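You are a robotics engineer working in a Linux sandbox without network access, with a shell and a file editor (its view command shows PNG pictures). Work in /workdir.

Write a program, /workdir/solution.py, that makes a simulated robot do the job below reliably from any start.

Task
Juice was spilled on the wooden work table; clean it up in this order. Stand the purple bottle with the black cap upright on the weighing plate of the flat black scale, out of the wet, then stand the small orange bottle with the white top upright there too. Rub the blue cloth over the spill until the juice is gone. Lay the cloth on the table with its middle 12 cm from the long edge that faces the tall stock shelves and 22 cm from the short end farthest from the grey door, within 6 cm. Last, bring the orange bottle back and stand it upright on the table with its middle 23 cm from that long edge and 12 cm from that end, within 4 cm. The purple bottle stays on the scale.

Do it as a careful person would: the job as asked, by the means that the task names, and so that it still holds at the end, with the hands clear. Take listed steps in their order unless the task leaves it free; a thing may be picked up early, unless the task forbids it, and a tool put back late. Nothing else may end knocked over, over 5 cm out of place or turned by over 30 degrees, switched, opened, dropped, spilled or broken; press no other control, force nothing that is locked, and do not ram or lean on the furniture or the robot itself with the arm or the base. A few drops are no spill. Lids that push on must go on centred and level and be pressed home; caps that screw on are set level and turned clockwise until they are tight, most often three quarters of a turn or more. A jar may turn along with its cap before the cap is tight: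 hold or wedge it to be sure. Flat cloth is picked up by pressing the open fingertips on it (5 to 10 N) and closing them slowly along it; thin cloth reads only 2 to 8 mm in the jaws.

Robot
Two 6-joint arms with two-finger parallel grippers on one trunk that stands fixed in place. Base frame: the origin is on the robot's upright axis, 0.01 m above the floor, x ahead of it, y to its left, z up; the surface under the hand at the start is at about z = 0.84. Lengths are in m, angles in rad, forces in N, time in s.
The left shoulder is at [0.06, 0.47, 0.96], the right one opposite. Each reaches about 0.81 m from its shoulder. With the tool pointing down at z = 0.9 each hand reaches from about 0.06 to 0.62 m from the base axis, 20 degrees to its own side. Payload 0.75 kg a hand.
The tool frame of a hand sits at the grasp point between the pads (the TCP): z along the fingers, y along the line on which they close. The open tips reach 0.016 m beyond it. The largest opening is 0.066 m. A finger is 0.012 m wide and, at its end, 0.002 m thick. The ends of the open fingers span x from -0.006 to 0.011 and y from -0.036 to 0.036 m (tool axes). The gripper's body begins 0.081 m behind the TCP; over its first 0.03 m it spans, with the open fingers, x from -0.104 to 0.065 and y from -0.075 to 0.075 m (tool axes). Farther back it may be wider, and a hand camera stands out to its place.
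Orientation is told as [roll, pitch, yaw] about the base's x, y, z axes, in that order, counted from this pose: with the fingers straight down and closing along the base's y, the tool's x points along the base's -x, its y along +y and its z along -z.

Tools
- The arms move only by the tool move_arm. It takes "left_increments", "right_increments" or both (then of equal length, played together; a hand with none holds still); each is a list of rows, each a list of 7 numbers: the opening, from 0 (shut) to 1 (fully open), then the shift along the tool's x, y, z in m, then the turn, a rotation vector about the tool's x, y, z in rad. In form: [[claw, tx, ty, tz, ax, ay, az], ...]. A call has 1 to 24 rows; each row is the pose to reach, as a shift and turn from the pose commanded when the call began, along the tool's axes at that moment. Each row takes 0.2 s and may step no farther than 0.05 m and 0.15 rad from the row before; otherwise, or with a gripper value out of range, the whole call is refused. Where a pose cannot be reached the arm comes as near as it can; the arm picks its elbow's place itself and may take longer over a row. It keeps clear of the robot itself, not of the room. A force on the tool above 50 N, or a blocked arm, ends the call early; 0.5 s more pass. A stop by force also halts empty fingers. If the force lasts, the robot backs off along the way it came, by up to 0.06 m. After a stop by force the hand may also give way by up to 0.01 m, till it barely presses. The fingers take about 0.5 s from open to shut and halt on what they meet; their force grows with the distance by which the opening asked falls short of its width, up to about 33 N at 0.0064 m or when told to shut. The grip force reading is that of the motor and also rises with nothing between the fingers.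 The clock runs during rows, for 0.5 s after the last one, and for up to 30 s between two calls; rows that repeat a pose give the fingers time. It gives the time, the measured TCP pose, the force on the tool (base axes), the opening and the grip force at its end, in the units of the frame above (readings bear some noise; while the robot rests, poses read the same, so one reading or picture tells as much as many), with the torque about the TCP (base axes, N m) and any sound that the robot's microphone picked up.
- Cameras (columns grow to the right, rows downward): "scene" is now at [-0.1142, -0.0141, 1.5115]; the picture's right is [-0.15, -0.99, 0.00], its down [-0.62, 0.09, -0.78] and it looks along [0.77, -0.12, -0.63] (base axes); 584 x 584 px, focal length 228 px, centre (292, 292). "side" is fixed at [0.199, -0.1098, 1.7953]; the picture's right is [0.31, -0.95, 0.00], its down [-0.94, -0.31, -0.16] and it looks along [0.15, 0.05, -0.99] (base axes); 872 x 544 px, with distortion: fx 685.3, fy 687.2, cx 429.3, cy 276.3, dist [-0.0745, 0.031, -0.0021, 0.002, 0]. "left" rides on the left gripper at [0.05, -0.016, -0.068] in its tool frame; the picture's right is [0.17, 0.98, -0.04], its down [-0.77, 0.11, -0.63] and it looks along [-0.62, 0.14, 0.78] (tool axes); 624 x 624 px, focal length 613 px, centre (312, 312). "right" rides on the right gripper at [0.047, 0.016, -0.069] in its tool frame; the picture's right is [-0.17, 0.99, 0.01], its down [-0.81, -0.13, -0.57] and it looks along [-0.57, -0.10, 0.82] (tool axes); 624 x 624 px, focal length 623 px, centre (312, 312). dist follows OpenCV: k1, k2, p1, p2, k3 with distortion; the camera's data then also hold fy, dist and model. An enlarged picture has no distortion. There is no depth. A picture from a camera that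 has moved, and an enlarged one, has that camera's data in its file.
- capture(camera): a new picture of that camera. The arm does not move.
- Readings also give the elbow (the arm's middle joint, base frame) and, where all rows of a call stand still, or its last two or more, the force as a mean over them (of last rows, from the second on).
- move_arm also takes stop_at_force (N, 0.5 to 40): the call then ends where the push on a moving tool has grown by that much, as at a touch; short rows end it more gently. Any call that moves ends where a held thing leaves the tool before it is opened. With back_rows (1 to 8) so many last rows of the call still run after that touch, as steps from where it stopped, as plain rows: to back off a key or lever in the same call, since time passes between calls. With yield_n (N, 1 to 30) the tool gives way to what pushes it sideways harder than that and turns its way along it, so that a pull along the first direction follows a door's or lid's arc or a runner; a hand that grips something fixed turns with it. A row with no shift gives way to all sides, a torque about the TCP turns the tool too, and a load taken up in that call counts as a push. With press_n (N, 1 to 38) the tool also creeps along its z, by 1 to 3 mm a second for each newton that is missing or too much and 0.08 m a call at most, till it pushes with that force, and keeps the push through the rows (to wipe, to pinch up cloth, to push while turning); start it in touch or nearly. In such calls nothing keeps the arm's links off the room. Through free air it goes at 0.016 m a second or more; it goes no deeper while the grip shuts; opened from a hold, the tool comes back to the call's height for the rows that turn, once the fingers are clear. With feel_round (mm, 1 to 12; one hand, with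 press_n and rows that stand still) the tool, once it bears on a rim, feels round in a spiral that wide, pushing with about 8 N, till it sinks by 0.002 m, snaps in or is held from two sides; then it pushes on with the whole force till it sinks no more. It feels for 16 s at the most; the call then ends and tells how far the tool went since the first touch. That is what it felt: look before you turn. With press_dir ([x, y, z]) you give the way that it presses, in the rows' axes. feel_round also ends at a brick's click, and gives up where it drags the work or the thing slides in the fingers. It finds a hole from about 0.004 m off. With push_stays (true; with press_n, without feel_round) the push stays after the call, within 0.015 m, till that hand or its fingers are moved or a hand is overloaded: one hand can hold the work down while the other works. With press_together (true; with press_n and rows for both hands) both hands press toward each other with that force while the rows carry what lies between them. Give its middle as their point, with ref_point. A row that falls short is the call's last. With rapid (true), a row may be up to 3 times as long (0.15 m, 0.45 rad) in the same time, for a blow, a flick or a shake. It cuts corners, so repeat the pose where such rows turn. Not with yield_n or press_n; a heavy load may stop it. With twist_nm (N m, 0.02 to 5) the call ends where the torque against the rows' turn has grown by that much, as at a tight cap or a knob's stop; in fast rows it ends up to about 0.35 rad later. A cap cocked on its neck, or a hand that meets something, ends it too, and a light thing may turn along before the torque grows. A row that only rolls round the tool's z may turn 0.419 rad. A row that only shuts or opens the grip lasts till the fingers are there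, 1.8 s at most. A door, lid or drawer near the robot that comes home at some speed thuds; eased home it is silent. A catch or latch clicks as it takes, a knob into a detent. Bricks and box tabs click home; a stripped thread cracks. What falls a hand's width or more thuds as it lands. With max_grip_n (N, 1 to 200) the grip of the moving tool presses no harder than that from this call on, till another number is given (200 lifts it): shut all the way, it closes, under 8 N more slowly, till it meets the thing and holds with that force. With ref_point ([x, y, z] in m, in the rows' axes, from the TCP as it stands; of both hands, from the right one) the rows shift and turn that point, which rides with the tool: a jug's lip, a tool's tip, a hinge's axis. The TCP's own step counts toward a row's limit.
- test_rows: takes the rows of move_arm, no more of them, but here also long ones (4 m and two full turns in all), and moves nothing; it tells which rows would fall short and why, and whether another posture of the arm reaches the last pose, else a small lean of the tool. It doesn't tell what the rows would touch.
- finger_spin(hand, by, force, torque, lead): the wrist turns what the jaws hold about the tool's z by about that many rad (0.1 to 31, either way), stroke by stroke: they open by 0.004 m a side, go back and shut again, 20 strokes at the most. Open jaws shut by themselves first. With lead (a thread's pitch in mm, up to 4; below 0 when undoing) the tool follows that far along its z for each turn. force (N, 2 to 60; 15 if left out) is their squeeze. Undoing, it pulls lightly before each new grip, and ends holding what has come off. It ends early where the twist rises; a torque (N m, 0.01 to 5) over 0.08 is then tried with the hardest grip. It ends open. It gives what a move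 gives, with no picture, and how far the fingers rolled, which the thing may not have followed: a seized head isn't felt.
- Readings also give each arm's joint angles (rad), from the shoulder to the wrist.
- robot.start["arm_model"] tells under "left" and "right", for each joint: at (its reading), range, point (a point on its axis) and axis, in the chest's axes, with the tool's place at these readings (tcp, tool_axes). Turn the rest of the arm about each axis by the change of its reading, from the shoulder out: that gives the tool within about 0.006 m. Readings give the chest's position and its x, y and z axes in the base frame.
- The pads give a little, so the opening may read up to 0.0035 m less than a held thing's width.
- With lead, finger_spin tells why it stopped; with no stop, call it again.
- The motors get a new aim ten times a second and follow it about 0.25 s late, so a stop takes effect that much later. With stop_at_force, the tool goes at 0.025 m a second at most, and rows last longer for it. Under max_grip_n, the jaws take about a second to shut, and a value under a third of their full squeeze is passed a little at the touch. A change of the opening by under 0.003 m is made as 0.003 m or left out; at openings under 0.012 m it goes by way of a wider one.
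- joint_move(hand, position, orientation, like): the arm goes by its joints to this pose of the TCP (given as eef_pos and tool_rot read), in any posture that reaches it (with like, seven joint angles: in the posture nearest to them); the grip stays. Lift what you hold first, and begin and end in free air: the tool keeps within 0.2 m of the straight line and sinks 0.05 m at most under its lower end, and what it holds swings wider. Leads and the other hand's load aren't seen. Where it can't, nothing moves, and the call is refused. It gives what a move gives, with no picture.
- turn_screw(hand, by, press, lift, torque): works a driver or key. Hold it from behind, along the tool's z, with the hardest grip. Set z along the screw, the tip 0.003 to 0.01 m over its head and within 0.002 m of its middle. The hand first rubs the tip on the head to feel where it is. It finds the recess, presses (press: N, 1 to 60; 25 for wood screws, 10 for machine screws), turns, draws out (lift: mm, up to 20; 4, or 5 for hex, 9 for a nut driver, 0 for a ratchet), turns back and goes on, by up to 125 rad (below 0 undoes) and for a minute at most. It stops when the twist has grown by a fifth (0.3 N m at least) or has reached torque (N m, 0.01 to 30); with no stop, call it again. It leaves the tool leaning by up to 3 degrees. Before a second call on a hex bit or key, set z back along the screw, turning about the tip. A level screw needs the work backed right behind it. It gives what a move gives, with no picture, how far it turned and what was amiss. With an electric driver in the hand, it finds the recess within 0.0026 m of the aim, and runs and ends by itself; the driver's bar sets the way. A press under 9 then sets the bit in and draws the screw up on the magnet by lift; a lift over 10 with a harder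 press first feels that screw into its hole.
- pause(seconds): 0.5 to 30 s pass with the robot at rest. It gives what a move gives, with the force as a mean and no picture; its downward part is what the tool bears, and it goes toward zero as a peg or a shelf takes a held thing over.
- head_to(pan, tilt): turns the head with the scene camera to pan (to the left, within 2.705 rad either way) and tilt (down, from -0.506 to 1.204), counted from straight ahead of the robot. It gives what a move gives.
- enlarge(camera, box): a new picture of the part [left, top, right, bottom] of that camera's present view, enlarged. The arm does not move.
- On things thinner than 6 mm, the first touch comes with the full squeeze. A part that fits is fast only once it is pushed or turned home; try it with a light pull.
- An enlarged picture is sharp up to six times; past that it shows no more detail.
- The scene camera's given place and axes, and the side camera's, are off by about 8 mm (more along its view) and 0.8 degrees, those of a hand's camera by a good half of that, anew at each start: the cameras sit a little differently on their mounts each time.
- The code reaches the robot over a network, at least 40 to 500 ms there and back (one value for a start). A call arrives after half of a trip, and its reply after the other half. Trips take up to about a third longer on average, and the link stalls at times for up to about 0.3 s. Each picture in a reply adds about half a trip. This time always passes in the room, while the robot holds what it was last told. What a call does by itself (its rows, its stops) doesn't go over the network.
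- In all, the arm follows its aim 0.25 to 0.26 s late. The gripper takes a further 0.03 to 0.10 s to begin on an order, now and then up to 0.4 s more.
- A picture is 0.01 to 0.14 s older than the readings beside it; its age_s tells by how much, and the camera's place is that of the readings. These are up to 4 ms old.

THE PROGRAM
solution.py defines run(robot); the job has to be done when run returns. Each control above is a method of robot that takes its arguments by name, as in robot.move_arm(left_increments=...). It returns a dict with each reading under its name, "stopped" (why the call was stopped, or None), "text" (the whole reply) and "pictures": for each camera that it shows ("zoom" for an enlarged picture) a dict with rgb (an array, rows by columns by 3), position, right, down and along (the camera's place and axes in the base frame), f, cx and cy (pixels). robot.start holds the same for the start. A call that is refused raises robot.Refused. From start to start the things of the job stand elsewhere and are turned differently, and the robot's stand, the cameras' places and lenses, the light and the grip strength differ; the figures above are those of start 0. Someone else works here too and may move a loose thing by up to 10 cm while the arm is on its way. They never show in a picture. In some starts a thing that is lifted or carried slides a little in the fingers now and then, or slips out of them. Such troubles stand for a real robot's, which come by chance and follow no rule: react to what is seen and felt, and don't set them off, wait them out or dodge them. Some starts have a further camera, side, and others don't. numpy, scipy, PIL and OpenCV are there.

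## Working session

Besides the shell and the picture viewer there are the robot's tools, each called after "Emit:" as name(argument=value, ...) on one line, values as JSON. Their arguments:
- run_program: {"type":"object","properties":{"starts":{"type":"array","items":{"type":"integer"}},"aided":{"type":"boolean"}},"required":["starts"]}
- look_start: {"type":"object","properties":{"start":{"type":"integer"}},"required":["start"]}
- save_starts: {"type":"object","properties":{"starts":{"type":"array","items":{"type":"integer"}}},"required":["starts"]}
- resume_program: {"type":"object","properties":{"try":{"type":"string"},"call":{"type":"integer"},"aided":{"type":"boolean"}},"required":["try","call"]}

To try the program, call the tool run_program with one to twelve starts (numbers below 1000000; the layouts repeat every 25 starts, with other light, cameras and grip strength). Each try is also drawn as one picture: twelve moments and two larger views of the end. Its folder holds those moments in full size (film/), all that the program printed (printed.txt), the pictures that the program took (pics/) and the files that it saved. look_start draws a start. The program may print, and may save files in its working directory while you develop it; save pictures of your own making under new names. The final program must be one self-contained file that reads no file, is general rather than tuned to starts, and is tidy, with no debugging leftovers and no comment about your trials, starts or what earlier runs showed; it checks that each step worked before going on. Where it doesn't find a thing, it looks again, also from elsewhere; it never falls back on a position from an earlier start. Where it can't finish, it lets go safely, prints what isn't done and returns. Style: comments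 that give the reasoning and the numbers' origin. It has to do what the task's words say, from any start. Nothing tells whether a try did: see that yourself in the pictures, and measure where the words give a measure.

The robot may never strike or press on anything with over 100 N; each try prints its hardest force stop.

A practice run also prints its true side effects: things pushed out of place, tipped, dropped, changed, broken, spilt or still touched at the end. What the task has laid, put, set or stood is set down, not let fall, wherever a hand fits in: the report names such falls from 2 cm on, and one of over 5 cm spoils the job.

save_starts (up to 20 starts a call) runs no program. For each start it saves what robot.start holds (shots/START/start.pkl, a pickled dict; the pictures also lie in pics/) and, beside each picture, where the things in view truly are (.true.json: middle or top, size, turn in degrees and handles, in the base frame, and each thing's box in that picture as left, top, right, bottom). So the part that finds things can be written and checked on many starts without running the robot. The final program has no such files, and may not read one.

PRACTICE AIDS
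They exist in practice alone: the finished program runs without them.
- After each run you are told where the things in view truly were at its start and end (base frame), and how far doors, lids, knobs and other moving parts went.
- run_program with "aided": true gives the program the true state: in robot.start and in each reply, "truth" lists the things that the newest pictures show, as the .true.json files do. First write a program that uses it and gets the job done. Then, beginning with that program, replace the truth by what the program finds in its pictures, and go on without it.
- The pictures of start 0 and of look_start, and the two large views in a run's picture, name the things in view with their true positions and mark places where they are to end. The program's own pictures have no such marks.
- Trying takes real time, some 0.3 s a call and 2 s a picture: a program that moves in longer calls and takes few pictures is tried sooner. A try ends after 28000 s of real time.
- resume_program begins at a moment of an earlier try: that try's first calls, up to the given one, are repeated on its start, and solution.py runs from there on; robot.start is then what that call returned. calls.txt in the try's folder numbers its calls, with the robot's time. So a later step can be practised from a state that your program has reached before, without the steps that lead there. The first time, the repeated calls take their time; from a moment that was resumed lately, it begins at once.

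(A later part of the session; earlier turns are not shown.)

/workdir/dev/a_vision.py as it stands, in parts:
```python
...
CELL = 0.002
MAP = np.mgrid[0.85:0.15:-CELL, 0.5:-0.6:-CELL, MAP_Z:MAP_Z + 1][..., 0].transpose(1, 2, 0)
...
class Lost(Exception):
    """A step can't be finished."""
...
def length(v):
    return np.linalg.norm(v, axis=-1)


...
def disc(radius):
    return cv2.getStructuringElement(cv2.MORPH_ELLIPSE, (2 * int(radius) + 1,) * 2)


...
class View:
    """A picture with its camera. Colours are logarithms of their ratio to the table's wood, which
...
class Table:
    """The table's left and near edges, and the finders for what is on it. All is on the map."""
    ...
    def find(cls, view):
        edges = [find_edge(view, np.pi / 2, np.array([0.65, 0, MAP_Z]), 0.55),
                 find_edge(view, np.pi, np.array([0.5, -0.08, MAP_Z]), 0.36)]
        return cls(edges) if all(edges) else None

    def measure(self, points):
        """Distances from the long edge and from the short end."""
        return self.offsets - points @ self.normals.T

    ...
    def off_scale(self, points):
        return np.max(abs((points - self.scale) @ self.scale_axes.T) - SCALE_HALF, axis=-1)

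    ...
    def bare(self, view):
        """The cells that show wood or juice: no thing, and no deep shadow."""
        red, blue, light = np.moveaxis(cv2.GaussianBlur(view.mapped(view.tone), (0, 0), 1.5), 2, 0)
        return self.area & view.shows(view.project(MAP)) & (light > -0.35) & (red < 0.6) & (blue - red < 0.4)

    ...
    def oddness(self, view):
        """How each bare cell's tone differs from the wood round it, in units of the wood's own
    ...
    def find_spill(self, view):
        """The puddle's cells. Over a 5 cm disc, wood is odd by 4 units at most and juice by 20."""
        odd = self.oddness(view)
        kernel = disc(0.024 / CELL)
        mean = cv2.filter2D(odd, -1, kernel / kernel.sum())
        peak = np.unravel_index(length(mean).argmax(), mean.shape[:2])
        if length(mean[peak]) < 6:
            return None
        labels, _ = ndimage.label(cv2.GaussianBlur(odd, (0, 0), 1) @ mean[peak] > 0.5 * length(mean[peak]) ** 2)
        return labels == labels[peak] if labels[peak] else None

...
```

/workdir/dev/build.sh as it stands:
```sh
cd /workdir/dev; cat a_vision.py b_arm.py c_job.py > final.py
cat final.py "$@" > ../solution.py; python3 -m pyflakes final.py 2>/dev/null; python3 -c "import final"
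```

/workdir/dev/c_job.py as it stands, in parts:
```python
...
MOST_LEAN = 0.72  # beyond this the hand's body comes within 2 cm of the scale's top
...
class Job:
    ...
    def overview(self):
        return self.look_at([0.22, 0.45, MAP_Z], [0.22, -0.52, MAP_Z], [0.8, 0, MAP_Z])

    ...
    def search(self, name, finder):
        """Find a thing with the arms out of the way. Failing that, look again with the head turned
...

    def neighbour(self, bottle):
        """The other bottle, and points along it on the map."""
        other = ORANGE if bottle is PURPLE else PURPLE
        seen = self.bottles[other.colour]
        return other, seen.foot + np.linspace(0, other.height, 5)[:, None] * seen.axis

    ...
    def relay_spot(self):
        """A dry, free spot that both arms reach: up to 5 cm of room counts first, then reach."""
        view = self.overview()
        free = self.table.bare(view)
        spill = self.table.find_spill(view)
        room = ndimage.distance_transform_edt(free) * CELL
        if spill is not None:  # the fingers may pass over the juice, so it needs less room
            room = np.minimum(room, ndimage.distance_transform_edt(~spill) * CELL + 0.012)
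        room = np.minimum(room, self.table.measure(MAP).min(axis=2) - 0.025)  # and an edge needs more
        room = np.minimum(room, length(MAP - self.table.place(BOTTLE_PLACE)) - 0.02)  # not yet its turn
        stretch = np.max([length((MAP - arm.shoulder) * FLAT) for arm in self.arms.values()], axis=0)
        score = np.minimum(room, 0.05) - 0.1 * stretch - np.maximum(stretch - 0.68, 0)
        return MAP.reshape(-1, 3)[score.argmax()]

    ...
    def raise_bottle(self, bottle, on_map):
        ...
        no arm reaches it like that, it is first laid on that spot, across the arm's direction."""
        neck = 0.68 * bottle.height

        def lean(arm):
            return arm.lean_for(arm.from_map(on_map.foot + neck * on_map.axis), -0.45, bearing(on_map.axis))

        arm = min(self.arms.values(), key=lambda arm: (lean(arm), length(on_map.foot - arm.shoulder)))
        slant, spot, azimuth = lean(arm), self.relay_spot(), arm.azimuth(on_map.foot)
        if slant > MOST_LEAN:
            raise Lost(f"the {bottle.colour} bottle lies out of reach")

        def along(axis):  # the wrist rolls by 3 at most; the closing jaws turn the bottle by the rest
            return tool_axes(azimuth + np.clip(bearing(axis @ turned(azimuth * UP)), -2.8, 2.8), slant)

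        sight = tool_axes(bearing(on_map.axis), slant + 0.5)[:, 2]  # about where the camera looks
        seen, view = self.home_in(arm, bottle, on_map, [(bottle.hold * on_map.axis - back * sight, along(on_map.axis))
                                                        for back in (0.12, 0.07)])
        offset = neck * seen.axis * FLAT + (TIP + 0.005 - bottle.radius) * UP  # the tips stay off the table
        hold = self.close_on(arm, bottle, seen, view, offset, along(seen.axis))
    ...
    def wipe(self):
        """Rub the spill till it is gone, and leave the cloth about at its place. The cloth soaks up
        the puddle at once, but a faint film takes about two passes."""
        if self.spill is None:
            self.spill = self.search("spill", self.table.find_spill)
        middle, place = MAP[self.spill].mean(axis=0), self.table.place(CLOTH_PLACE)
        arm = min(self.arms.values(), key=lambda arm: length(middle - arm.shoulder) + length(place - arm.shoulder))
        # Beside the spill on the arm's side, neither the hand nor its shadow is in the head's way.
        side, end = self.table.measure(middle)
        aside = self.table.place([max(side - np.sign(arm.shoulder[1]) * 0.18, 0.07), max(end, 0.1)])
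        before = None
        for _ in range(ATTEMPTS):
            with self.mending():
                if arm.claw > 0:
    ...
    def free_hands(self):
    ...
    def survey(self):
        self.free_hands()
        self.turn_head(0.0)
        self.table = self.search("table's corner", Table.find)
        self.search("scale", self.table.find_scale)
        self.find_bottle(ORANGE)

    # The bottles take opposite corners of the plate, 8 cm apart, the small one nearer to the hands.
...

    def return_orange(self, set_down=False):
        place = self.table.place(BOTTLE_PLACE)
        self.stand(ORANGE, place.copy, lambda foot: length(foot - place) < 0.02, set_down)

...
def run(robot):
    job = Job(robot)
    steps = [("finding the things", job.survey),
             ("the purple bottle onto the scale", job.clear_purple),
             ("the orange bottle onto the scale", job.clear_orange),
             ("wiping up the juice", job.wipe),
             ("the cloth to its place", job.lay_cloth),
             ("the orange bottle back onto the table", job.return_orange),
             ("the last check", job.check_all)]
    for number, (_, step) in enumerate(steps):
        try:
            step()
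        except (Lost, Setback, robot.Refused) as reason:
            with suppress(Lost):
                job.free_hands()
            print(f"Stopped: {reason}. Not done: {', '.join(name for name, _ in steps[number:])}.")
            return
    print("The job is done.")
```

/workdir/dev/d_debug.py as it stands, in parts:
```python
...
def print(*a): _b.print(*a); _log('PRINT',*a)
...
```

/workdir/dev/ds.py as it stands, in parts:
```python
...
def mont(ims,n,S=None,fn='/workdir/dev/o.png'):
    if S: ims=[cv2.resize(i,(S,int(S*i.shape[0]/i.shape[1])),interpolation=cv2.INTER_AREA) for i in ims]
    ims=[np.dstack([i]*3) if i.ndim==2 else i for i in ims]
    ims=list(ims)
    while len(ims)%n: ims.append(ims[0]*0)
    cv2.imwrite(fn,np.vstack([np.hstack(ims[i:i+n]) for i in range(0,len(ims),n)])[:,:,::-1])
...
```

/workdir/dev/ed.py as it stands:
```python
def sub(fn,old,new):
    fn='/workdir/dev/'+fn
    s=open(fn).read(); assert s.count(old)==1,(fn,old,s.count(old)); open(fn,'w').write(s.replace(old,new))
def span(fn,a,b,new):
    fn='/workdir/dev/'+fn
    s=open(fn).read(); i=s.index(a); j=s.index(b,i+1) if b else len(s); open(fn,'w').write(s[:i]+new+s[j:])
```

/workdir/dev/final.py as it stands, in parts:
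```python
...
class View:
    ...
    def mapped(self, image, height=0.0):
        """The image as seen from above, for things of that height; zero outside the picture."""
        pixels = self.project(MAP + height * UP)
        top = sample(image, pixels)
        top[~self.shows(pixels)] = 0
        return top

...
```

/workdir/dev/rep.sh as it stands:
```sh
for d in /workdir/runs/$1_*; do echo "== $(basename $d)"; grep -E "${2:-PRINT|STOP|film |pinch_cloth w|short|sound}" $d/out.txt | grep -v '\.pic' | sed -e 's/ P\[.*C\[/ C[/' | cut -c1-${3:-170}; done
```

```bash
cd /workdir/dev; python3 - <<'E'
from ed import *
sub('c_job.py','''        if slant > MOST_LEAN:
            raise Lost(f"the {bottle.colour} bottle lies out of reach")
''','''        if slant > MOST_LEAN or 0 < self.table.off_scale(on_map.foot + neck * on_map.axis) < 0.035:
            raise Lost(f"the {bottle.colour} bottle lies where the fingers can't get round it")
''')
sub('c_job.py','''    def neighbour(self, bottle):''','''    def note_spill(self, view):
        """Add what this view shows of the spill to what is known, as things may hide parts of it."""
        seen = self.table.find_spill(view)
        if seen is not None:
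            self.spill = seen if self.spill is None else self.spill | seen
        return self.spill

    def neighbour(self, bottle):''')
sub('c_job.py','''        view = self.overview()
        free = self.table.bare(view)
        spill = self.table.find_spill(view)
        room = ndimage.distance_transform_edt(free) * CELL
        if spill is not None:  # the fingers may pass over the juice, so it needs less room
            room = np.minimum(room, ndimage.distance_transform_edt(~spill) * CELL + 0.012)''','''        room = ndimage.distance_transform_edt(self.table.bare(self.overview())) * CELL
        if self.spill is not None:  # the fingers may pass over the juice, so it needs less room
            room = np.minimum(room, ndimage.distance_transform_edt(~self.spill) * CELL + 0.012)''')
sub('c_job.py','''        self.search("scale", self.table.find_scale)
''','''        self.search("scale", self.table.find_scale)
        self.note_spill(self.overview())
''')
sub('c_job.py','''        if self.spill is None:
            self.spill = self.search("spill", self.table.find_spill)
''','')
sub('c_job.py','''    def return_orange(self''','''    def clear_juice(self):
        """Wipe, and look the whole work area over again once the cloth is out of the way."""
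        self.search("spill", self.note_spill)
        for _ in range(3):
            self.wipe()
            self.free_hands()
            self.spill = self.table.find_spill(self.overview())
            if self.spill is None:
                return
        raise Lost("juice is still to be seen")

    def return_orange(self''')
sub('c_job.py','("wiping up the juice", job.wipe)','("wiping up the juice", job.clear_juice)')
sub('a_vision.py','''if length(mean[peak]) < 6:''','''if length(mean[peak]) < 8:''')
E
sh build.sh d_debug.py; cat > t_sp.py <<'E'
import sys,ds,numpy as np,cv2
import final as F
from multiprocessing import Pool
import glob,pickle
def one(d):
    L=pickle.load(open(d+'/log.pkl','rb')); tb=None; wood=None; out=[]; m0=None
    for i,e in enumerate(L):
        if e['cam']!='scene' or not e['tag'].startswith('overview') or 'carry' in e['tag'] or 'relay' in e['tag']: continue
        v=F.View('scene',e['pic'],wood); wood=v.wood
        if tb is None: tb=F.Table.find(v)
        k=F.disc(12); pk=F.length(cv2.filter2D(tb.oddness(v),-1,k/k.sum())).max()
        m=tb.find_spill(v)
        if m is not None: m0=m if m0 is None else m0|m
        out.append(f"{pk:.0f}"+(f"({m.sum()*0.04:.0f})" if m is not None else ''))
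    me=tb.measure(F.MAP[m0])
    return f"{d[14:]} {' '.join(out)} U={m0.sum()*0.04:.0f} {me.min(0).round(3)} {me.max(0).round(3)}"
for r in Pool(4).map(one,sorted(glob.glob(f'/workdir/runs/{sys.argv[1]}_*'))): print(r)
E
nproc; python3 t_sp.py '01[01]'
```

```text
2
010_start0 37(41) 36(41) 37(41) 37(41) 38(41) 38(40) 37(31) 38(36) U=42 [0.236 0.075] [0.308 0.161]
010_start3 21(45) 21(46) 21(45) 21(45) 21(45) 21(45) 20(37) 20(37) 20(37) 19(37) 7 6 6 6 6 4 U=47 [0.25 0.08] [0.326 0.17 ]
011_start0 37(41) 37(41) 37(41) 37(41) 37(40) 38(41) 37(35) 37(37) 37(37) 37(37) 21(23) 2 2 2 2 2 2 U=44 [0.235 0.075] [0.31  0.159]
011_start10 53(41) 53(41) 53(41) 53(41) 53(41) 53(41) 50(34) 49(35) 49(36) 49(35) 19(18) 3 3 3 3 3 3 U=45 [0.242 0.075] [0.318 0.163]
011_start11 14(17) 14(17) 14(17) 14(16) 26(31) 26(31) 26(30) 25(31) 26(31) 26(31) 3 3 4 4 3 4 U=34 [0.245 0.086] [0.315 0.157]
011_start4 20(23) 20(23) 20(23) 20(23) 26(33) 26(33) 26(32) 27(32) 27(32) 26(33) 6 3 3 3 3 2 2 2 U=38 [0.247 0.09 ] [0.317 0.167]
011_start6 26(32) 26(32) 26(32) 27(32) 25(32) 26(32) 26(32) 26(32) 26(32) 26(32) 7 4 4 4 4 4 4 U=33 [0.251 0.087] [0.317 0.155]
011_start8 10(12) 9(12) 10(12) 10(12) 51(34) 51(34) 53(33) 52(35) 51(34) 50(34) 9(9) 2 3 3 3 3 3 3 U=49 [0.243 0.07 ] [0.319 0.165]
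```

Emit:
run_program(starts=[12,13,14,26,27,30,32,34,39,50], aided=true)

```text
start 12: the program ran to its end; ended at 355 s after 242 calls; force stops 0; side effects: none; picture: runs/016_start12/film.png
truly, at the start (base frame, m): talc bottle middle [0.417, -0.082, 0.917], turned -57.0 degrees; table scale pan top [0.388, -0.256, 0.877], turned -178.0 degrees; guest shampoo bottle middle [0.424, 0.185, 0.896], turned -161.0 degrees; blue cleaning cloth middle [0.555, -0.03, 0.86], its own corners [[0.638, 0.039, 0.86], [0.491, 0.051, 0.86], [0.475, -0.095, 0.86], [0.622, -0.107, 0.86]], 100% lying open; work table top [1.237, 0.134, 0.859], turned 177.0 degrees; guest shampoo flip top middle [0.424, 0.186, 0.937], turned to -0.0 degrees (shut 0.0, open 150.0); talc cap middle [0.417, -0.082, 0.969], turned -57.0 degrees; table scale tare button middle [0.329, -0.154, 0.878], slid to -0.0 (shut 0.0, open 0.002); table scale middle [0.387, -0.238, 0.868], turned -178.0 degrees
truly, at the end (base frame, m): talc bottle middle [0.411, -0.284, 0.935], turned -76.0 degrees; table scale pan top [0.388, -0.256, 0.877], turned -178.0 degrees; guest shampoo bottle middle [0.406, 0.097, 0.896], turned 161.0 degrees; blue cleaning cloth middle [0.48, 0.196, 0.864], its own corners [[0.532, 0.163, 0.86], [0.444, 0.246, 0.86], [0.426, 0.238, 0.874], [0.472, 0.123, 0.86]], 44% lying open; work table top [1.237, 0.134, 0.859], turned 177.0 degrees; talc cap middle [0.411, -0.284, 0.987], turned -76.0 degrees; table scale middle [0.387, -0.238, 0.868], turned -178.0 degrees; table scale tare button middle [0.329, -0.154, 0.878], slid to -0.0 (shut 0.0, open 0.002); guest shampoo flip top middle [0.406, 0.098, 0.937], turned to -0.0 degrees (shut 0.0, open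 150.0)
truly, parts that move: guest shampoo flip top turns from 0 (shut) to 150 (open) degrees: -0 at the start, -0 to -0 on the way, -0 at the end; table scale tare button slides from 0 (shut) to 2 (open) mm: -0 at the start, -0 to -0 on the way, -0 at the end; water softener tap turns from 0 (shut) to 90 (open) degrees: 0 at the start, 0 to 0 on the way, 0 at the end; plasters drawer slides from 0 (shut) to 272 (open) mm: 0 at the start, 0 to 0 on the way, 0 at the end
The job is done.

start 13: the program ran to its end; ended at 452 s after 258 calls; force stops 0; side effects: none; picture: runs/016_start13/film.png
truly, at the start (base frame, m): talc bottle middle [0.455, -0.104, 0.906], turned -161.0 degrees; table scale pan top [0.414, -0.281, 0.866], turned 176.0 degrees; guest shampoo bottle middle [0.435, 0.216, 0.885], turned -127.0 degrees; blue cleaning cloth middle [0.574, -0.065, 0.849], its own corners [[0.66, 0.0, 0.849], [0.514, 0.02, 0.849], [0.491, -0.126, 0.849], [0.637, -0.145, 0.849]], 100% lying open; work table top [1.264, 0.062, 0.848], turned 174.0 degrees; guest shampoo flip top middle [0.434, 0.216, 0.926], turned to -0.0 degrees (shut 0.0, open 150.0); talc cap middle [0.455, -0.104, 0.958], turned -161.0 degrees; table scale tare button middle [0.366, -0.174, 0.867], slid to -0.0 (shut 0.0, open 0.002); table scale middle [0.415, -0.264, 0.857], turned 176.0 degrees
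truly, at the end (base frame, m): talc bottle middle [0.44, -0.311, 0.924], turned 179.0 degrees; table scale pan top [0.414, -0.281, 0.866], turned 176.0 degrees; guest shampoo bottle middle [0.426, 0.06, 0.885], turned -151.0 degrees; blue cleaning cloth middle [0.523, 0.156, 0.852], its own corners [[0.616, 0.172, 0.849], [0.483, 0.221, 0.849], [0.441, 0.156, 0.849], [0.554, 0.081, 0.849]], 69% lying open; work table top [1.264, 0.062, 0.848], turned 174.0 degrees; talc cap middle [0.44, -0.311, 0.976], turned 179.0 degrees; table scale middle [0.415, -0.264, 0.857], turned 176.0 degrees; table scale tare button middle [0.366, -0.174, 0.867], slid to -0.0 (shut 0.0, open 0.002); guest shampoo flip top middle [0.425, 0.061, 0.926], turned to -0.0 degrees (shut 0.0, open 150.0)
truly, parts that move: guest shampoo flip top turns from 0 (shut) to 150 (open) degrees: -0 at the start, -0 to -0 on the way, -0 at the end; table scale tare button slides from 0 (shut) to 2 (open) mm: -0 at the start, -0 to -0 on the way, -0 at the end; water softener tap turns from 0 (shut) to 90 (open) degrees: 0 at the start, 0 to 0 on the way, 0 at the end; plasters drawer slides from 0 (shut) to 272 (open) mm: 0 at the start, 0 to 0 on the way, 0 at the end
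The job is done.

start 14: the program ran to its end; ended at 393 s after 287 calls; force stops 0; side effects: none; picture: runs/016_start14/film.png
truly, at the start (base frame, m): talc bottle middle [0.328, -0.087, 0.903], turned 98.0 degrees; table scale pan top [0.399, -0.271, 0.863], turned -176.0 degrees; guest shampoo bottle middle [0.322, 0.27, 0.882], turned 87.0 degrees; blue cleaning cloth middle [0.545, -0.044, 0.846], its own corners [[0.622, 0.031, 0.846], [0.475, 0.032, 0.846], [0.47, -0.115, 0.846], [0.617, -0.116, 0.846]], 100% lying open; work table top [1.213, 0.168, 0.846], turned -179.0 degrees; talc cap middle [0.328, -0.087, 0.955], turned 98.0 degrees; guest shampoo flip top middle [0.323, 0.27, 0.924], turned to -0.0 degrees (shut 0.0, open 150.0); table scale tare button middle [0.337, -0.171, 0.865], slid to -0.0 (shut 0.0, open 0.002); table scale middle [0.398, -0.253, 0.854], turned -176.0 degrees
truly, at the end (base frame, m): talc bottle middle [0.417, -0.293, 0.921], turned 69.0 degrees; table scale pan top [0.399, -0.271, 0.863], turned -176.0 degrees; guest shampoo bottle middle [0.387, 0.065, 0.882], turned 69.0 degrees; blue cleaning cloth middle [0.472, 0.176, 0.854], its own corners [[0.524, 0.215, 0.846], [0.396, 0.194, 0.846], [0.431, 0.138, 0.846], [0.535, 0.192, 0.846]], 50% lying open; work table top [1.213, 0.168, 0.846], turned -179.0 degrees; talc cap middle [0.417, -0.293, 0.973], turned 69.0 degrees; table scale middle [0.398, -0.253, 0.854], turned -176.0 degrees; table scale tare button middle [0.337, -0.171, 0.865], slid to -0.0 (shut 0.0, open 0.002); guest shampoo flip top middle [0.389, 0.064, 0.924], turned to -0.0 degrees (shut 0.0, open 150.0)
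truly, parts that move: guest shampoo flip top turns from 0 (shut) to 150 (open) degrees: -0 at the start, -0 to -0 on the way, -0 at the end; table scale tare button slides from 0 (shut) to 2 (open) mm: -0 at the start, -0 to -0 on the way, -0 at the end; water softener tap turns from 0 (shut) to 90 (open) degrees: 0 at the start, 0 to 0 on the way, 0 at the end; plasters drawer slides from 0 (shut) to 272 (open) mm: 0 at the start, 0 to 0 on the way, 0 at the end
Trying again: the hand is held up on its way
The job is done.

start 26: the program ran to its end; ended at 362 s after 246 calls; force stops 0; side effects: none; picture: runs/016_start26/film.png
truly, at the start (base frame, m): talc bottle middle [0.366, -0.054, 0.903], turned -100.0 degrees; table scale pan top [0.426, -0.276, 0.863], turned 172.0 degrees; guest shampoo bottle middle [0.408, 0.224, 0.882], turned 63.0 degrees; blue cleaning cloth middle [0.594, -0.065, 0.846], its own corners [[0.679, 0.001, 0.846], [0.532, 0.019, 0.846], [0.512, -0.127, 0.846], [0.658, -0.144, 0.846]], 100% lying open; work table top [1.281, 0.073, 0.845], turned 175.0 degrees; talc cap middle [0.366, -0.054, 0.955], turned -100.0 degrees; guest shampoo flip top middle [0.409, 0.223, 0.924], turned to -0.0 degrees (shut 0.0, open 150.0); table scale tare button middle [0.386, -0.166, 0.864], slid to -0.0 (shut 0.0, open 0.002); table scale middle [0.428, -0.258, 0.854], turned 172.0 degrees
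truly, at the end (base frame, m): talc bottle middle [0.447, -0.311, 0.921], turned -131.0 degrees; table scale pan top [0.426, -0.276, 0.863], turned 172.0 degrees; guest shampoo bottle middle [0.446, 0.063, 0.882], turned 43.0 degrees; blue cleaning cloth middle [0.547, 0.17, 0.85], its own corners [[0.634, 0.196, 0.846], [0.531, 0.221, 0.846], [0.469, 0.165, 0.846], [0.574, 0.091, 0.846]], 63% lying open; work table top [1.281, 0.073, 0.845], turned 175.0 degrees; talc cap middle [0.447, -0.311, 0.973], turned -131.0 degrees; table scale middle [0.428, -0.258, 0.854], turned 172.0 degrees; table scale tare button middle [0.386, -0.166, 0.864], slid to -0.0 (shut 0.0, open 0.002); guest shampoo flip top middle [0.447, 0.063, 0.924], turned to -0.0 degrees (shut 0.0, open 150.0)
truly, parts that move: guest shampoo flip top turns from 0 (shut) to 150 (open) degrees: -0 at the start, -0 to -0 on the way, -0 at the end; table scale tare button slides from 0 (shut) to 2 (open) mm: -0 at the start, -0 to -0 on the way, -0 at the end; water softener tap turns from 0 (shut) to 90 (open) degrees: 0 at the start, 0 to 0 on the way, 0 at the end; plasters drawer slides from 0 (shut) to 272 (open) mm: 0 at the start, 0 to 0 on the way, 0 at the end
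The job is done.

start 27: the program ran to its end; ended at 323 s after 228 calls; force stops 0; side effects: none; picture: runs/016_start27/film.png
truly, at the start (base frame, m): talc bottle middle [0.436, -0.09, 0.907], turned 90.0 degrees; table scale pan top [0.459, -0.276, 0.867], turned 175.0 degrees; guest shampoo bottle middle [0.5, 0.088, 0.886], turned 79.0 degrees; blue cleaning cloth middle [0.594, -0.035, 0.85], its own corners [[0.673, 0.038, 0.85], [0.526, 0.042, 0.85], [0.518, -0.105, 0.85], [0.665, -0.109, 0.85]], 100% lying open; work table top [1.267, 0.164, 0.849], turned -180.0 degrees; talc cap middle [0.436, -0.09, 0.959], turned 90.0 degrees; table scale tare button middle [0.412, -0.167, 0.868], slid to -0.0 (shut 0.0, open 0.002); table scale middle [0.46, -0.258, 0.858], turned 175.0 degrees; guest shampoo flip top middle [0.501, 0.088, 0.928], turned to -0.0 degrees (shut 0.0, open 150.0)
truly, at the end (base frame, m): talc bottle middle [0.474, -0.306, 0.925], turned 66.0 degrees; table scale pan top [0.459, -0.276, 0.867], turned 175.0 degrees; guest shampoo bottle middle [0.443, 0.067, 0.886], turned 78.0 degrees; blue cleaning cloth middle [0.536, 0.182, 0.854], its own corners [[0.632, 0.199, 0.85], [0.515, 0.25, 0.85], [0.453, 0.208, 0.85], [0.535, 0.09, 0.85]], 78% lying open; work table top [1.267, 0.164, 0.849], turned -180.0 degrees; talc cap middle [0.474, -0.306, 0.977], turned 66.0 degrees; table scale middle [0.46, -0.258, 0.858], turned 175.0 degrees; table scale tare button middle [0.412, -0.167, 0.868], slid to -0.0 (shut 0.0, open 0.002); guest shampoo flip top middle [0.444, 0.067, 0.928], turned to -0.0 degrees (shut 0.0, open 150.0)
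truly, parts that move: table scale tare button slides from 0 (shut) to 2 (open) mm: -0 at the start, -0 to -0 on the way, -0 at the end; guest shampoo flip top turns from 0 (shut) to 150 (open) degrees: -0 at the start, -0 to -0 on the way, -0 at the end; plasters drawer slides from 0 (shut) to 272 (open) mm: 0 at the start, 0 to 0 on the way, 0 at the end; water softener tap turns from 0 (shut) to 90 (open) degrees: 0 at the start, 0 to 0 on the way, 0 at the end
The job is done.

start 30: the program ran to its end; ended at 316 s after 235 calls; force stops 0; side effects: none; picture: runs/016_start30/film.png
truly, at the start (base frame, m): talc bottle middle [0.394, -0.168, 0.906], turned 96.0 degrees; table scale pan top [0.433, -0.34, 0.866], turned 178.0 degrees; guest shampoo bottle middle [0.508, 0.054, 0.885], turned 92.0 degrees; blue cleaning cloth middle [0.583, -0.109, 0.849], its own corners [[0.665, -0.04, 0.849], [0.518, -0.029, 0.849], [0.503, -0.176, 0.849], [0.65, -0.186, 0.849]], 100% lying open; work table top [1.263, 0.059, 0.848], turned 177.0 degrees; table scale middle [0.434, -0.322, 0.857], turned 178.0 degrees; talc cap middle [0.394, -0.168, 0.958], turned 96.0 degrees; table scale tare button middle [0.382, -0.235, 0.867], slid to -0.0 (shut 0.0, open 0.002); guest shampoo flip top middle [0.51, 0.054, 0.927], turned to -0.0 degrees (shut 0.0, open 150.0); water softener tap middle [0.838, -0.351, 1.083], turned to 0.0 degrees (shut 0.0, open 90.0); water softener middle [0.835, -0.393, 1.016], turned 175.0 degrees
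truly, at the end (base frame, m): talc bottle middle [0.454, -0.361, 0.924], turned 68.0 degrees; table scale pan top [0.433, -0.34, 0.866], turned 178.0 degrees; guest shampoo bottle middle [0.432, 0.009, 0.885], turned 95.0 degrees; blue cleaning cloth middle [0.515, 0.107, 0.853], its own corners [[0.602, 0.14, 0.849], [0.486, 0.143, 0.849], [0.42, 0.101, 0.857], [0.54, 0.019, 0.849]], 84% lying open; work table top [1.263, 0.059, 0.848], turned 177.0 degrees; talc cap middle [0.454, -0.361, 0.976], turned 68.0 degrees; table scale middle [0.434, -0.322, 0.857], turned 178.0 degrees; table scale tare button middle [0.382, -0.235, 0.867], slid to -0.0 (shut 0.0, open 0.002)
truly, parts that move: table scale tare button slides from 0 (shut) to 2 (open) mm: -0 at the start, -0 to -0 on the way, -0 at the end; guest shampoo flip top turns from 0 (shut) to 150 (open) degrees: -0 at the start, -0 to -0 on the way, -0 at the end; water softener tap turns from 0 (shut) to 90 (open) degrees: 0 at the start, 0 to 0 on the way, 0 at the end; plasters drawer slides from 0 (shut) to 272 (open) mm: 0 at the start, 0 to 0 on the way, 0 at the end
The job is done.

start 32: the program ran to its end; ended at 388 s after 235 calls; force stops 0; side effects: none; picture: runs/016_start32/film.png
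truly, at the start (base frame, m): talc bottle middle [0.433, -0.058, 0.903], turned 110.0 degrees; table scale pan top [0.392, -0.273, 0.863], turned -176.0 degrees; guest shampoo bottle middle [0.301, 0.191, 0.882], turned 171.0 degrees; blue cleaning cloth middle [0.544, -0.024, 0.846], its own corners [[0.622, 0.05, 0.846], [0.475, 0.053, 0.846], [0.468, -0.094, 0.846], [0.615, -0.097, 0.846]], 100% lying open; work table top [1.215, 0.18, 0.845], turned -180.0 degrees; talc cap middle [0.433, -0.058, 0.955], turned 110.0 degrees; table scale tare button middle [0.33, -0.172, 0.864], slid to -0.0 (shut 0.0, open 0.002); guest shampoo flip top middle [0.302, 0.193, 0.924], turned to -0.0 degrees (shut 0.0, open 150.0); table scale middle [0.391, -0.255, 0.854], turned -176.0 degrees; water softener tap middle [0.748, -0.193, 1.08], turned to 0.0 degrees (shut 0.0, open 90.0)
truly, at the end (base frame, m): talc bottle middle [0.422, -0.295, 0.921], turned 88.0 degrees; table scale pan top [0.392, -0.272, 0.863], turned -176.0 degrees; guest shampoo bottle middle [0.386, 0.082, 0.882], turned 161.0 degrees; blue cleaning cloth middle [0.48, 0.198, 0.851], its own corners [[0.456, 0.279, 0.846], [0.42, 0.228, 0.846], [0.488, 0.115, 0.846], [0.505, 0.149, 0.846]], 48% lying open; work table top [1.215, 0.18, 0.845], turned -180.0 degrees; talc cap middle [0.422, -0.295, 0.973], turned 88.0 degrees; table scale middle [0.391, -0.255, 0.854], turned -176.0 degrees; table scale tare button middle [0.33, -0.172, 0.864], slid to -0.0 (shut 0.0, open 0.002); guest shampoo flip top middle [0.387, 0.083, 0.924], turned to -0.0 degrees (shut 0.0, open 150.0)
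truly, parts that move: table scale tare button slides from 0 (shut) to 2 (open) mm: -0 at the start, -0 to -0 on the way, -0 at the end; guest shampoo flip top turns from 0 (shut) to 150 (open) degrees: -0 at the start, -0 to -0 on the way, -0 at the end; water softener tap turns from 0 (shut) to 90 (open) degrees: 0 at the start, 0 to 0 on the way, 0 at the end; plasters drawer slides from 0 (shut) to 272 (open) mm: 0 at the start, 0 to 0 on the way, 0 at the end
The job is done.

start 34: the program ran to its end; ended at 390 s after 258 calls; force stops 0; side effects: none; picture: runs/016_start34/film.png
truly, at the start (base frame, m): talc bottle middle [0.443, -0.096, 0.913], turned -120.0 degrees; table scale pan top [0.43, -0.288, 0.873], turned 171.0 degrees; guest shampoo bottle middle [0.569, 0.11, 0.892], turned 51.0 degrees; blue cleaning cloth middle [0.612, -0.081, 0.856], its own corners [[0.698, -0.016, 0.856], [0.552, 0.003, 0.856], [0.528, -0.142, 0.856], [0.675, -0.162, 0.856]], 100% lying open; work table top [1.302, 0.044, 0.855], turned 174.0 degrees; talc cap middle [0.443, -0.096, 0.965], turned -120.0 degrees; table scale tare button middle [0.392, -0.176, 0.874], slid to -0.0 (shut 0.0, open 0.002); table scale middle [0.433, -0.27, 0.864], turned 171.0 degrees; guest shampoo flip top middle [0.569, 0.109, 0.934], turned to -0.0 degrees (shut 0.0, open 150.0)
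truly, at the end (base frame, m): talc bottle middle [0.447, -0.312, 0.931], turned -142.0 degrees; table scale pan top [0.43, -0.288, 0.873], turned 171.0 degrees; guest shampoo bottle middle [0.466, 0.047, 0.892], turned 39.0 degrees; blue cleaning cloth middle [0.569, 0.124, 0.865], its own corners [[0.581, 0.072, 0.856], [0.607, 0.206, 0.856], [0.524, 0.141, 0.856], [0.534, 0.064, 0.856]], 46% lying open; work table top [1.302, 0.044, 0.855], turned 174.0 degrees; talc cap middle [0.447, -0.312, 0.983], turned -142.0 degrees; table scale middle [0.433, -0.27, 0.864], turned 171.0 degrees; table scale tare button middle [0.392, -0.176, 0.874], slid to -0.0 (shut 0.0, open 0.002)
truly, parts that move: table scale tare button slides from 0 (shut) to 2 (open) mm: -0 at the start, -0 to -0 on the way, -0 at the end; guest shampoo flip top turns from 0 (shut) to 150 (open) degrees: -0 at the start, -0 to -0 on the way, -0 at the end; water softener tap turns from 0 (shut) to 90 (open) degrees: 0 at the start, 0 to 0 on the way, 0 at the end
The job is done.

start 39: the program ran to its end; ended at 378 s after 236 calls; force stops 0; side effects: none; picture: runs/016_start39/film.png
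truly, at the start (base frame, m): talc bottle middle [0.328, -0.087, 0.903], turned 98.0 degrees; table scale pan top [0.399, -0.271, 0.863], turned -176.0 degrees; guest shampoo bottle middle [0.322, 0.27, 0.882], turned 87.0 degrees; blue cleaning cloth middle [0.545, -0.044, 0.846], its own corners [[0.622, 0.031, 0.846], [0.475, 0.032, 0.846], [0.47, -0.115, 0.846], [0.617, -0.116, 0.846]], 100% lying open; work table top [1.213, 0.169, 0.846], turned -179.0 degrees; talc cap middle [0.328, -0.087, 0.955], turned 98.0 degrees; guest shampoo flip top middle [0.323, 0.27, 0.924], turned to -0.0 degrees (shut 0.0, open 150.0); table scale tare button middle [0.337, -0.171, 0.865], slid to -0.0 (shut 0.0, open 0.002); table scale middle [0.398, -0.253, 0.854], turned -176.0 degrees; plasters drawer middle [0.583, 0.149, 0.72], slid to 0.0 (shut 0.0, open 0.272)
truly, at the end (base frame, m): talc bottle middle [0.427, -0.291, 0.921], turned 68.0 degrees; table scale pan top [0.399, -0.271, 0.863], turned -176.0 degrees; guest shampoo bottle middle [0.389, 0.06, 0.882], turned 67.0 degrees; blue cleaning cloth middle [0.461, 0.172, 0.851], its own corners [[0.539, 0.214, 0.846], [0.429, 0.247, 0.846], [0.395, 0.13, 0.849], [0.476, 0.088, 0.846]], 72% lying open; work table top [1.213, 0.169, 0.846], turned -179.0 degrees; talc cap middle [0.427, -0.291, 0.973], turned 68.0 degrees; table scale middle [0.398, -0.253, 0.854], turned -176.0 degrees; table scale tare button middle [0.337, -0.171, 0.865], slid to -0.0 (shut 0.0, open 0.002); guest shampoo flip top middle [0.39, 0.059, 0.924], turned to -0.0 degrees (shut 0.0, open 150.0)
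truly, parts that move: guest shampoo flip top turns from 0 (shut) to 150 (open) degrees: -0 at the start, -0 to -0 on the way, -0 at the end; table scale tare button slides from 0 (shut) to 2 (open) mm: -0 at the start, -0 to -0 on the way, -0 at the end; plasters drawer slides from 0 (shut) to 272 (open) mm: 0 at the start, 0 to 0 on the way, 0 at the end; water softener tap turns from 0 (shut) to 90 (open) degrees: 0 at the start, 0 to 0 on the way, 0 at the end
The job is done.

start 50: the program ran to its end; ended at 477 s after 270 calls; force stops 0; side effects: none; picture: runs/016_start50/film.png
truly, at the start (base frame, m): talc bottle middle [0.333, -0.033, 0.898], turned 146.0 degrees; table scale pan top [0.441, -0.231, 0.858], turned -176.0 degrees; guest shampoo bottle middle [0.49, 0.207, 0.877], turned -144.0 degrees; blue cleaning cloth middle [0.574, 0.022, 0.841], its own corners [[0.646, 0.103, 0.841], [0.499, 0.093, 0.841], [0.505, -0.054, 0.841], [0.652, -0.044, 0.841]], 100% lying open; work table top [1.224, 0.285, 0.84], turned -174.0 degrees; talc cap middle [0.333, -0.033, 0.95], turned 146.0 degrees; guest shampoo flip top middle [0.489, 0.208, 0.919], turned to -0.0 degrees (shut 0.0, open 150.0); table scale tare button middle [0.379, -0.131, 0.859], slid to -0.0 (shut 0.0, open 0.002); table scale middle [0.44, -0.213, 0.849], turned -176.0 degrees
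truly, at the end (base frame, m): talc bottle middle [0.465, -0.262, 0.916], turned 115.0 degrees; table scale pan top [0.441, -0.231, 0.858], turned -176.0 degrees; guest shampoo bottle middle [0.409, 0.129, 0.877], turned 178.0 degrees; blue cleaning cloth middle [0.479, 0.23, 0.845], its own corners [[0.419, 0.289, 0.841], [0.409, 0.237, 0.841], [0.512, 0.154, 0.841], [0.513, 0.182, 0.841]], 54% lying open; work table top [1.224, 0.285, 0.84], turned -174.0 degrees; talc cap middle [0.465, -0.262, 0.968], turned 115.0 degrees; table scale middle [0.44, -0.213, 0.849], turned -176.0 degrees; guest shampoo flip top middle [0.409, 0.13, 0.919], turned to -0.0 degrees (shut 0.0, open 150.0); table scale tare button middle [0.379, -0.131, 0.859], slid to -0.0 (shut 0.0, open 0.002)
truly, parts that move: guest shampoo flip top turns from 0 (shut) to 150 (open) degrees: -0 at the start, -0 to -0 on the way, -0 at the end; table scale tare button slides from 0 (shut) to 2 (open) mm: -0 at the start, -0 to -0 on the way, -0 at the end; water softener tap turns from 0 (shut) to 90 (open) degrees: 0 at the start, 0 to 0 on the way, 0 at the end; plasters drawer slides from 0 (shut) to 272 (open) mm: 0 at the start, 0 to 0 on the way, 0 at the end
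The job is done.
```

```bash
cd /workdir/dev; sh rep.sh 016 'PRINT Tr|STOP|film |pinch_cloth w' 100 | sed -e 's/work_fingers<pinch_cloth<wipe 22//' | tr '\n' ' ' | sed -e 's/==/\n==/g'; echo; grep -B7 -A3 'held up' ../runs/016_start14/out.txt | sed -e 's/ P\[.*O\[/ O[/; s/ C\[.*//' | cut -c1-130; python3 t_sp.py 016
```

```text
== 016_start12  221.2 pinch_cloth w=0.002 C[0.463 0.001]/0.61  287.4 film 3.1 C[0.408 0.210]/0.42 
== 016_start13  293.4 .mv l  [ 0.465 -0.025  0.87 ] w 0.0395  C[0.461 -0.015]/0.7 S  299.5 pinch_cloth w=0.0027 C[0.461 -0.017]/0.55  362.1 film 2.3 C[0.430 0.175]/0.4 
== 016_start14  207.3 .mv l  [ 0.455 -0.014  0.866] w 0.0154  C[0.451 -0.020]/0.69   237.6 pinch_cloth w=0.0021 C[0.453 -0.010]/0.4  295.2 film 2.8 C[0.386 0.193]/0.3  337.5 PRINT Trying again: the hand is held up on its way 
== 016_start26  242.5 pinch_cloth w=0.0024 C[0.466 -0.013]/0.52  300.3 film 2.2 C[0.455 0.187]/0.39 
== 016_start27  185.6 .mv l  [ 0.461 -0.023  0.871] w 0.0155  C[0.467 -0.017]/0.78   194.2 pinch_cloth w=0.0025 C[0.466 -0.019]/0.69  246.8 film 2.7 C[0.444 0.198]/0.61 
== 016_start30  175.9 pinch_cloth w=0.002 C[0.459 -0.041]/0.7  232.1 film 2.7 C[0.415 0.078]/0.69 
== 016_start32  223.5 pinch_cloth w=0.0021 C[0.464 0.040]/0.72  274.8 film 2.7 C[0.370 0.203]/0.52 
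== 016_start34  253.5 pinch_cloth w=0.0118 C[0.473 -0.039]/0.61  306.6 film 2.5 C[0.487 0.150]/0.54 
== 016_start39  239.6 pinch_cloth w=0.002 C[0.447 -0.021]/0.66  300.4 film 2.8 C[0.374 0.188]/0.56 
== 016_start50  281.7 .mv l  [0.502 0.085 0.857] w 0.004  C[0.496 0.094]/0.81 STOP   286.3 pinch_cloth w=0.002 C[0.496 0.095]/0.81  355.0 film 2.9 C[0.392 0.234]/0.46 
 333.8 .mv r glide<carry<move_bottle 8 [ 0.379 -0.05   0.924] w 0.0318  O[0.377 -0.048 0.897]/1
 333.8 .pic 73 right check_hold<carry<move_bottle
 333.8 check_hold foot[ 0.006 -0.001  0.037] axis[-0.24  0.01 -0.97] wrist[-0.01 -0.01  0.  ] m=0.62 kept=False base[ 0.384 -0.047
 336.3 .mv r glide<carry<move_bottle 8 [0.384 0.05  0.904] w 0.0318  O[0.383 0.051 0.877]/1
 336.3 .pic 74 right check_hold<carry<move_bottle
 336.3 check_hold foot[ 0.007 -0.001  0.041] axis[-0.13  0.03 -0.99] wrist[-0.01 -0.01  0.  ] m=0.58 kept=False base[0.388 0.055 0
 337.5 .mv r set_down<carry<move_bottle 2 [0.379 0.045 0.889] w 0.0318  O[0.379 0.048 0.858]/13
 337.5 PRINT Trying again: the hand is held up on its way
 339.7 .mv r touch_down<let_go<free_hands 8 [0.38  0.046 0.875] w 0.0318  O[0.380 0.049 0.844]/12
 341.0 .mv r touch_down<let_go<free_hands 4 [0.38  0.046 0.875] w 0.0318  O[0.380 0.049 0.844]/12
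 343.6 .mv r work_fingers<let_go<free_hands 5 [0.38  0.046 0.875] w 0.0656  O[0.375 0.042 0.845]/0
016_start12 32(46) 31(46) 32(45) 31(46) 32(45) 32(46) 31(46) 30(37) 30(40) 30(39) 30(40) 18(23) 3 2 2 2 3 2 3 U=51 [0.247 0.074] [0.326 0.168]
016_start13 23(41) 23(41) 23(41) 23(41) 23(41) 23(41) 23(41) 21(29) 21(31) 21(31) 21(32) 6 4 4 4 4 4 4 4 4 U=41 [0.244 0.079] [0.316 0.164]
016_start14 26(40) 26(40) 26(40) 26(41) 27(40) 26(40) 25(40) 23(31) 24(33) 23(33) 23(33) 9(20) 2 2 3 2 2 2 2 2 U=46 [0.239 0.071] [0.315 0.161]
016_start26 32(41) 32(41) 32(41) 33(41) 32(41) 33(42) 34(42) 31(33) 30(35) 31(35) 30(35) 9(18) 4 4 4 4 4 4 4 4 U=45 [0.245 0.077] [0.322 0.166]
016_start27 35(32) 35(32) 35(32) 35(32) 35(32) 35(32) 35(32) 35(32) 35(32) 35(32) 12(17) 3 3 2 2 3 2 2 3 U=38 [0.239 0.076] [0.311 0.154]
016_start30 25(40) 25(40) 25(40) 25(40) 25(40) 25(40) 25(40) 23(33) 23(33) 23(33) 9(21) 4 4 4 6 6 5 4 5 4 U=43 [0.245 0.075] [0.318 0.164]
016_start32 15(29) 15(29) 15(29) 15(29) 15(29) 15(29) 15(29) 15(29) 15(29) 15(29) 2 2 2 2 2 3 2 2 2 U=29 [0.246 0.09 ] [0.31  0.154]
016_start34 18(31) 18(31) 18(31) 18(31) 18(31) 19(31) 19(31) 19(30) 19(31) 19(31) 19(31) 5 3 3 3 3 2 2 3 3 U=31 [0.248 0.091] [0.314 0.156]
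016_start39 36(40) 36(40) 36(40) 36(40) 36(40) 37(40) 37(40) 34(30) 34(33) 33(33) 33(33) 7 3 3 3 3 3 3 3 U=41 [0.243 0.078] [0.313 0.16 ]
016_start50 31(44) 31(44) 31(44) 31(44) 30(44) 31(44) 32(44) 33(44) 30(36) 30(37) 30(36) 10(21) 3 3 3 3 3 3 3 3 U=49 [0.251 0.074] [0.332 0.167]
```

```bash
cd /workdir/dev; cat > t_sp2.py <<'E'
import sys,ds,numpy as np,cv2,pickle
import final as F
ims=[]
for d,k in [('010_start3',-4),('016_start30',-5),('011_start8',0),('016_start32',3),('016_start34',3)]:
    L=pickle.load(open(f'/workdir/runs/{d}/log.pkl','rb'))
    E=[e for e in L if e['cam']=='scene' and e['tag'].startswith('overview') and 'carry' not in e['tag']]
    tb=F.Table.find(F.View('scene',E[0]['pic'],None)); v=F.View('scene',E[k]['pic'],None)
    o=tb.oddness(v); m=tb.find_spill(v); im=v.mapped(E[k]['pic']['rgb'])
    if m is not None: cv2.drawContours(im,cv2.findContours(m.astype(np.uint8),0,1)[0],-1,(0,255,0),1)
    sl=np.s_[20:320,40:500]
    ims+= [np.vstack([ds.lab(im[sl].copy(),d),np.clip(128+o[sl]*10,0,255).astype(np.uint8)])]
ds.mont(ims,5,340)
E
python3 t_sp2.py; cat > t_h.py <<'E'
import re,glob,sys,numpy as np
for d in sorted(glob.glob(f'/workdir/runs/{sys.argv[1]}_*')):
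    out=[];cur=None
    for l in open(d+'/out.txt'):
        if 'find_bottle' in l and 'foot' in l: cur='P' if 'purple' in l else 'O'; out.append('|') if out and out[-1]!='|' else 0
        if ' check_hold foot' in l:
            g=lambda n: np.array(re.search(n+r'\[([^]]*)\]',l).group(1).split(),float)
            tilt=re.search(' '+cur+r'\[[^]]*\]/(\d+)',l).group(1)
            e=(g('base')-g(' '+cur))*1000
            out.append(f"{np.linalg.norm(g('foot'))*1000:.0f}/{-g('axis')[0]*100:.0f}/{e[2]:.0f}"+('K' if 'kept=True' in l else '')+(f't{tilt}' if int(tilt)>4 else ''))
    print(d[18:],' '.join(out))
E
python3 t_h.py '01[16]'
```

```text
start0 59/9/1 59/10/1 59/10/1 59/10/1 | 33/32/2 33/32/1 34/32/0 33/32/0 | 30/31/0 30/31/0 32/32/0 | 30/48/-1 29/48/-1 29/47/-2 29/47/-2 |
start10 63/13/-2 63/13/-1 63/12/-1 | 29/31/0 30/31/0 30/31/-1 30/31/-2 | 30/31/5 30/31/4 30/31/5 30/31/5 | 28/33/5 28/32/4 28/32/4 28/32/4 28/32/5 |
start11 59/10/-3 60/10/-2 60/10/-1 89/8/-29 | 30/32/0 29/32/-1 30/32/-2 29/32/-3 | 31/31/-3 31/31/-1 30/31/2 | 28/42/2 28/41/-1 28/42/-2 28/42/-4 |
start4 67/6/0 67/6/1 67/6/2 67/6/2 67/6/2 | 30/31/1 30/31/1 30/32/0 30/31/0 | 29/28/3 29/28/2 29/28/1 29/28/1 | 28/27/1 28/27/0 27/26/1 27/26/2 27/26/3 |
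start6 57/8/2 57/8/2 57/8/1 | 31/31/2 31/31/1 31/31/1 31/30/1 | 36/5/-4 38/4/-6 39/4/-7 | 26/33/1 27/36/0 27/36/1 26/35/3 |
start8 58/8/-1 59/11/-2 60/13/-4 62/17/-3 63/20/-3 | 53/31/-1 52/29/2 51/28/2 51/28/3 | 28/25/5 28/24/5 30/30/2 | 28/37/1 27/32/3 27/31/4 29/37/3 |
start12 57/10/2 59/13/0 57/9/2 | 29/32/1 29/32/1 29/32/1 | 28/26/5 30/30/2 30/30/1 30/30/1 | 25/44/0 26/45/0 26/45/1 26/44/2 26/44/3 |
start13 56/9/0K 60/6/-3 61/6/-4 | 29/31/2 31/31/2 30/31/3 30/30/3 | 31/31/-1 31/30/0 31/31/0 30/31/1 | 29/36/1 29/36/-1 30/35/-1 29/35/-2 |
start14 88/8/-28 87/7/-27 87/4/-27 86/3/-25 | 28/31/3 28/31/2 28/31/2 28/30/2 | 30/31/0 40/28/-10 40/28/-10 | 38/29/-9 37/28/-11 37/24/-9 42/13/-14 | 29/31/3 29/31/3 |
start26 58/10/-1 59/12/-1 60/14/-3 59/13/-2 | 29/31/-1 30/31/-1 31/32/-2 30/31/-1 | 30/31/-1 30/31/-3 29/30/-2 | 31/43/-4 31/43/-4 31/43/-3 31/41/-1 |
start27 62/4/-2 63/3/-3 63/5/-3 | 29/59/1 29/58/-2 28/57/-4 28/57/-5 28/57/-7 | 25/37/-5 25/37/-3 25/36/-1 25/38/3t6 |
start30 58/10/2 58/9/2 58/9/2 | 30/53/2 30/54/2 31/58/2 31/57/2 30/54/2 | 28/30/2 28/31/1 28/30/2 28/30/1 28/30/1 |
start32 57/10/0 57/10/1 58/11/0 57/10/1 | 30/57/0 33/60/-1 31/60/1 30/58/1 31/60/2 31/61/2 | 28/35/2 30/35/2 29/35/1 30/35/1 29/35/0 |
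start34 59/13/-2 59/12/-1 60/15/-3 | 30/34/0 29/36/0 29/34/-1 30/36/-1 | 29/28/2 30/24/4 32/31/1 | 28/42/0 29/43/0 27/43/0 27/42/1 |
start39 58/10/0 60/12/-1 61/14/-1 59/12/-1 | 28/30/2 29/31/0 29/31/1 28/30/1 | 31/32/0 32/31/0 31/31/0 | 30/31/1 31/31/0 31/31/-1 30/31/-1 |
start50 57/9/2 60/12/-1 61/13/-3 59/10/0 | 28/31/2 29/32/1 29/31/1 29/31/0 | 26/22/6 26/21/5 33/15/-2 | 30/53/0 31/53/-1 30/53/-2 31/53/-1 30/52/-2 |
```

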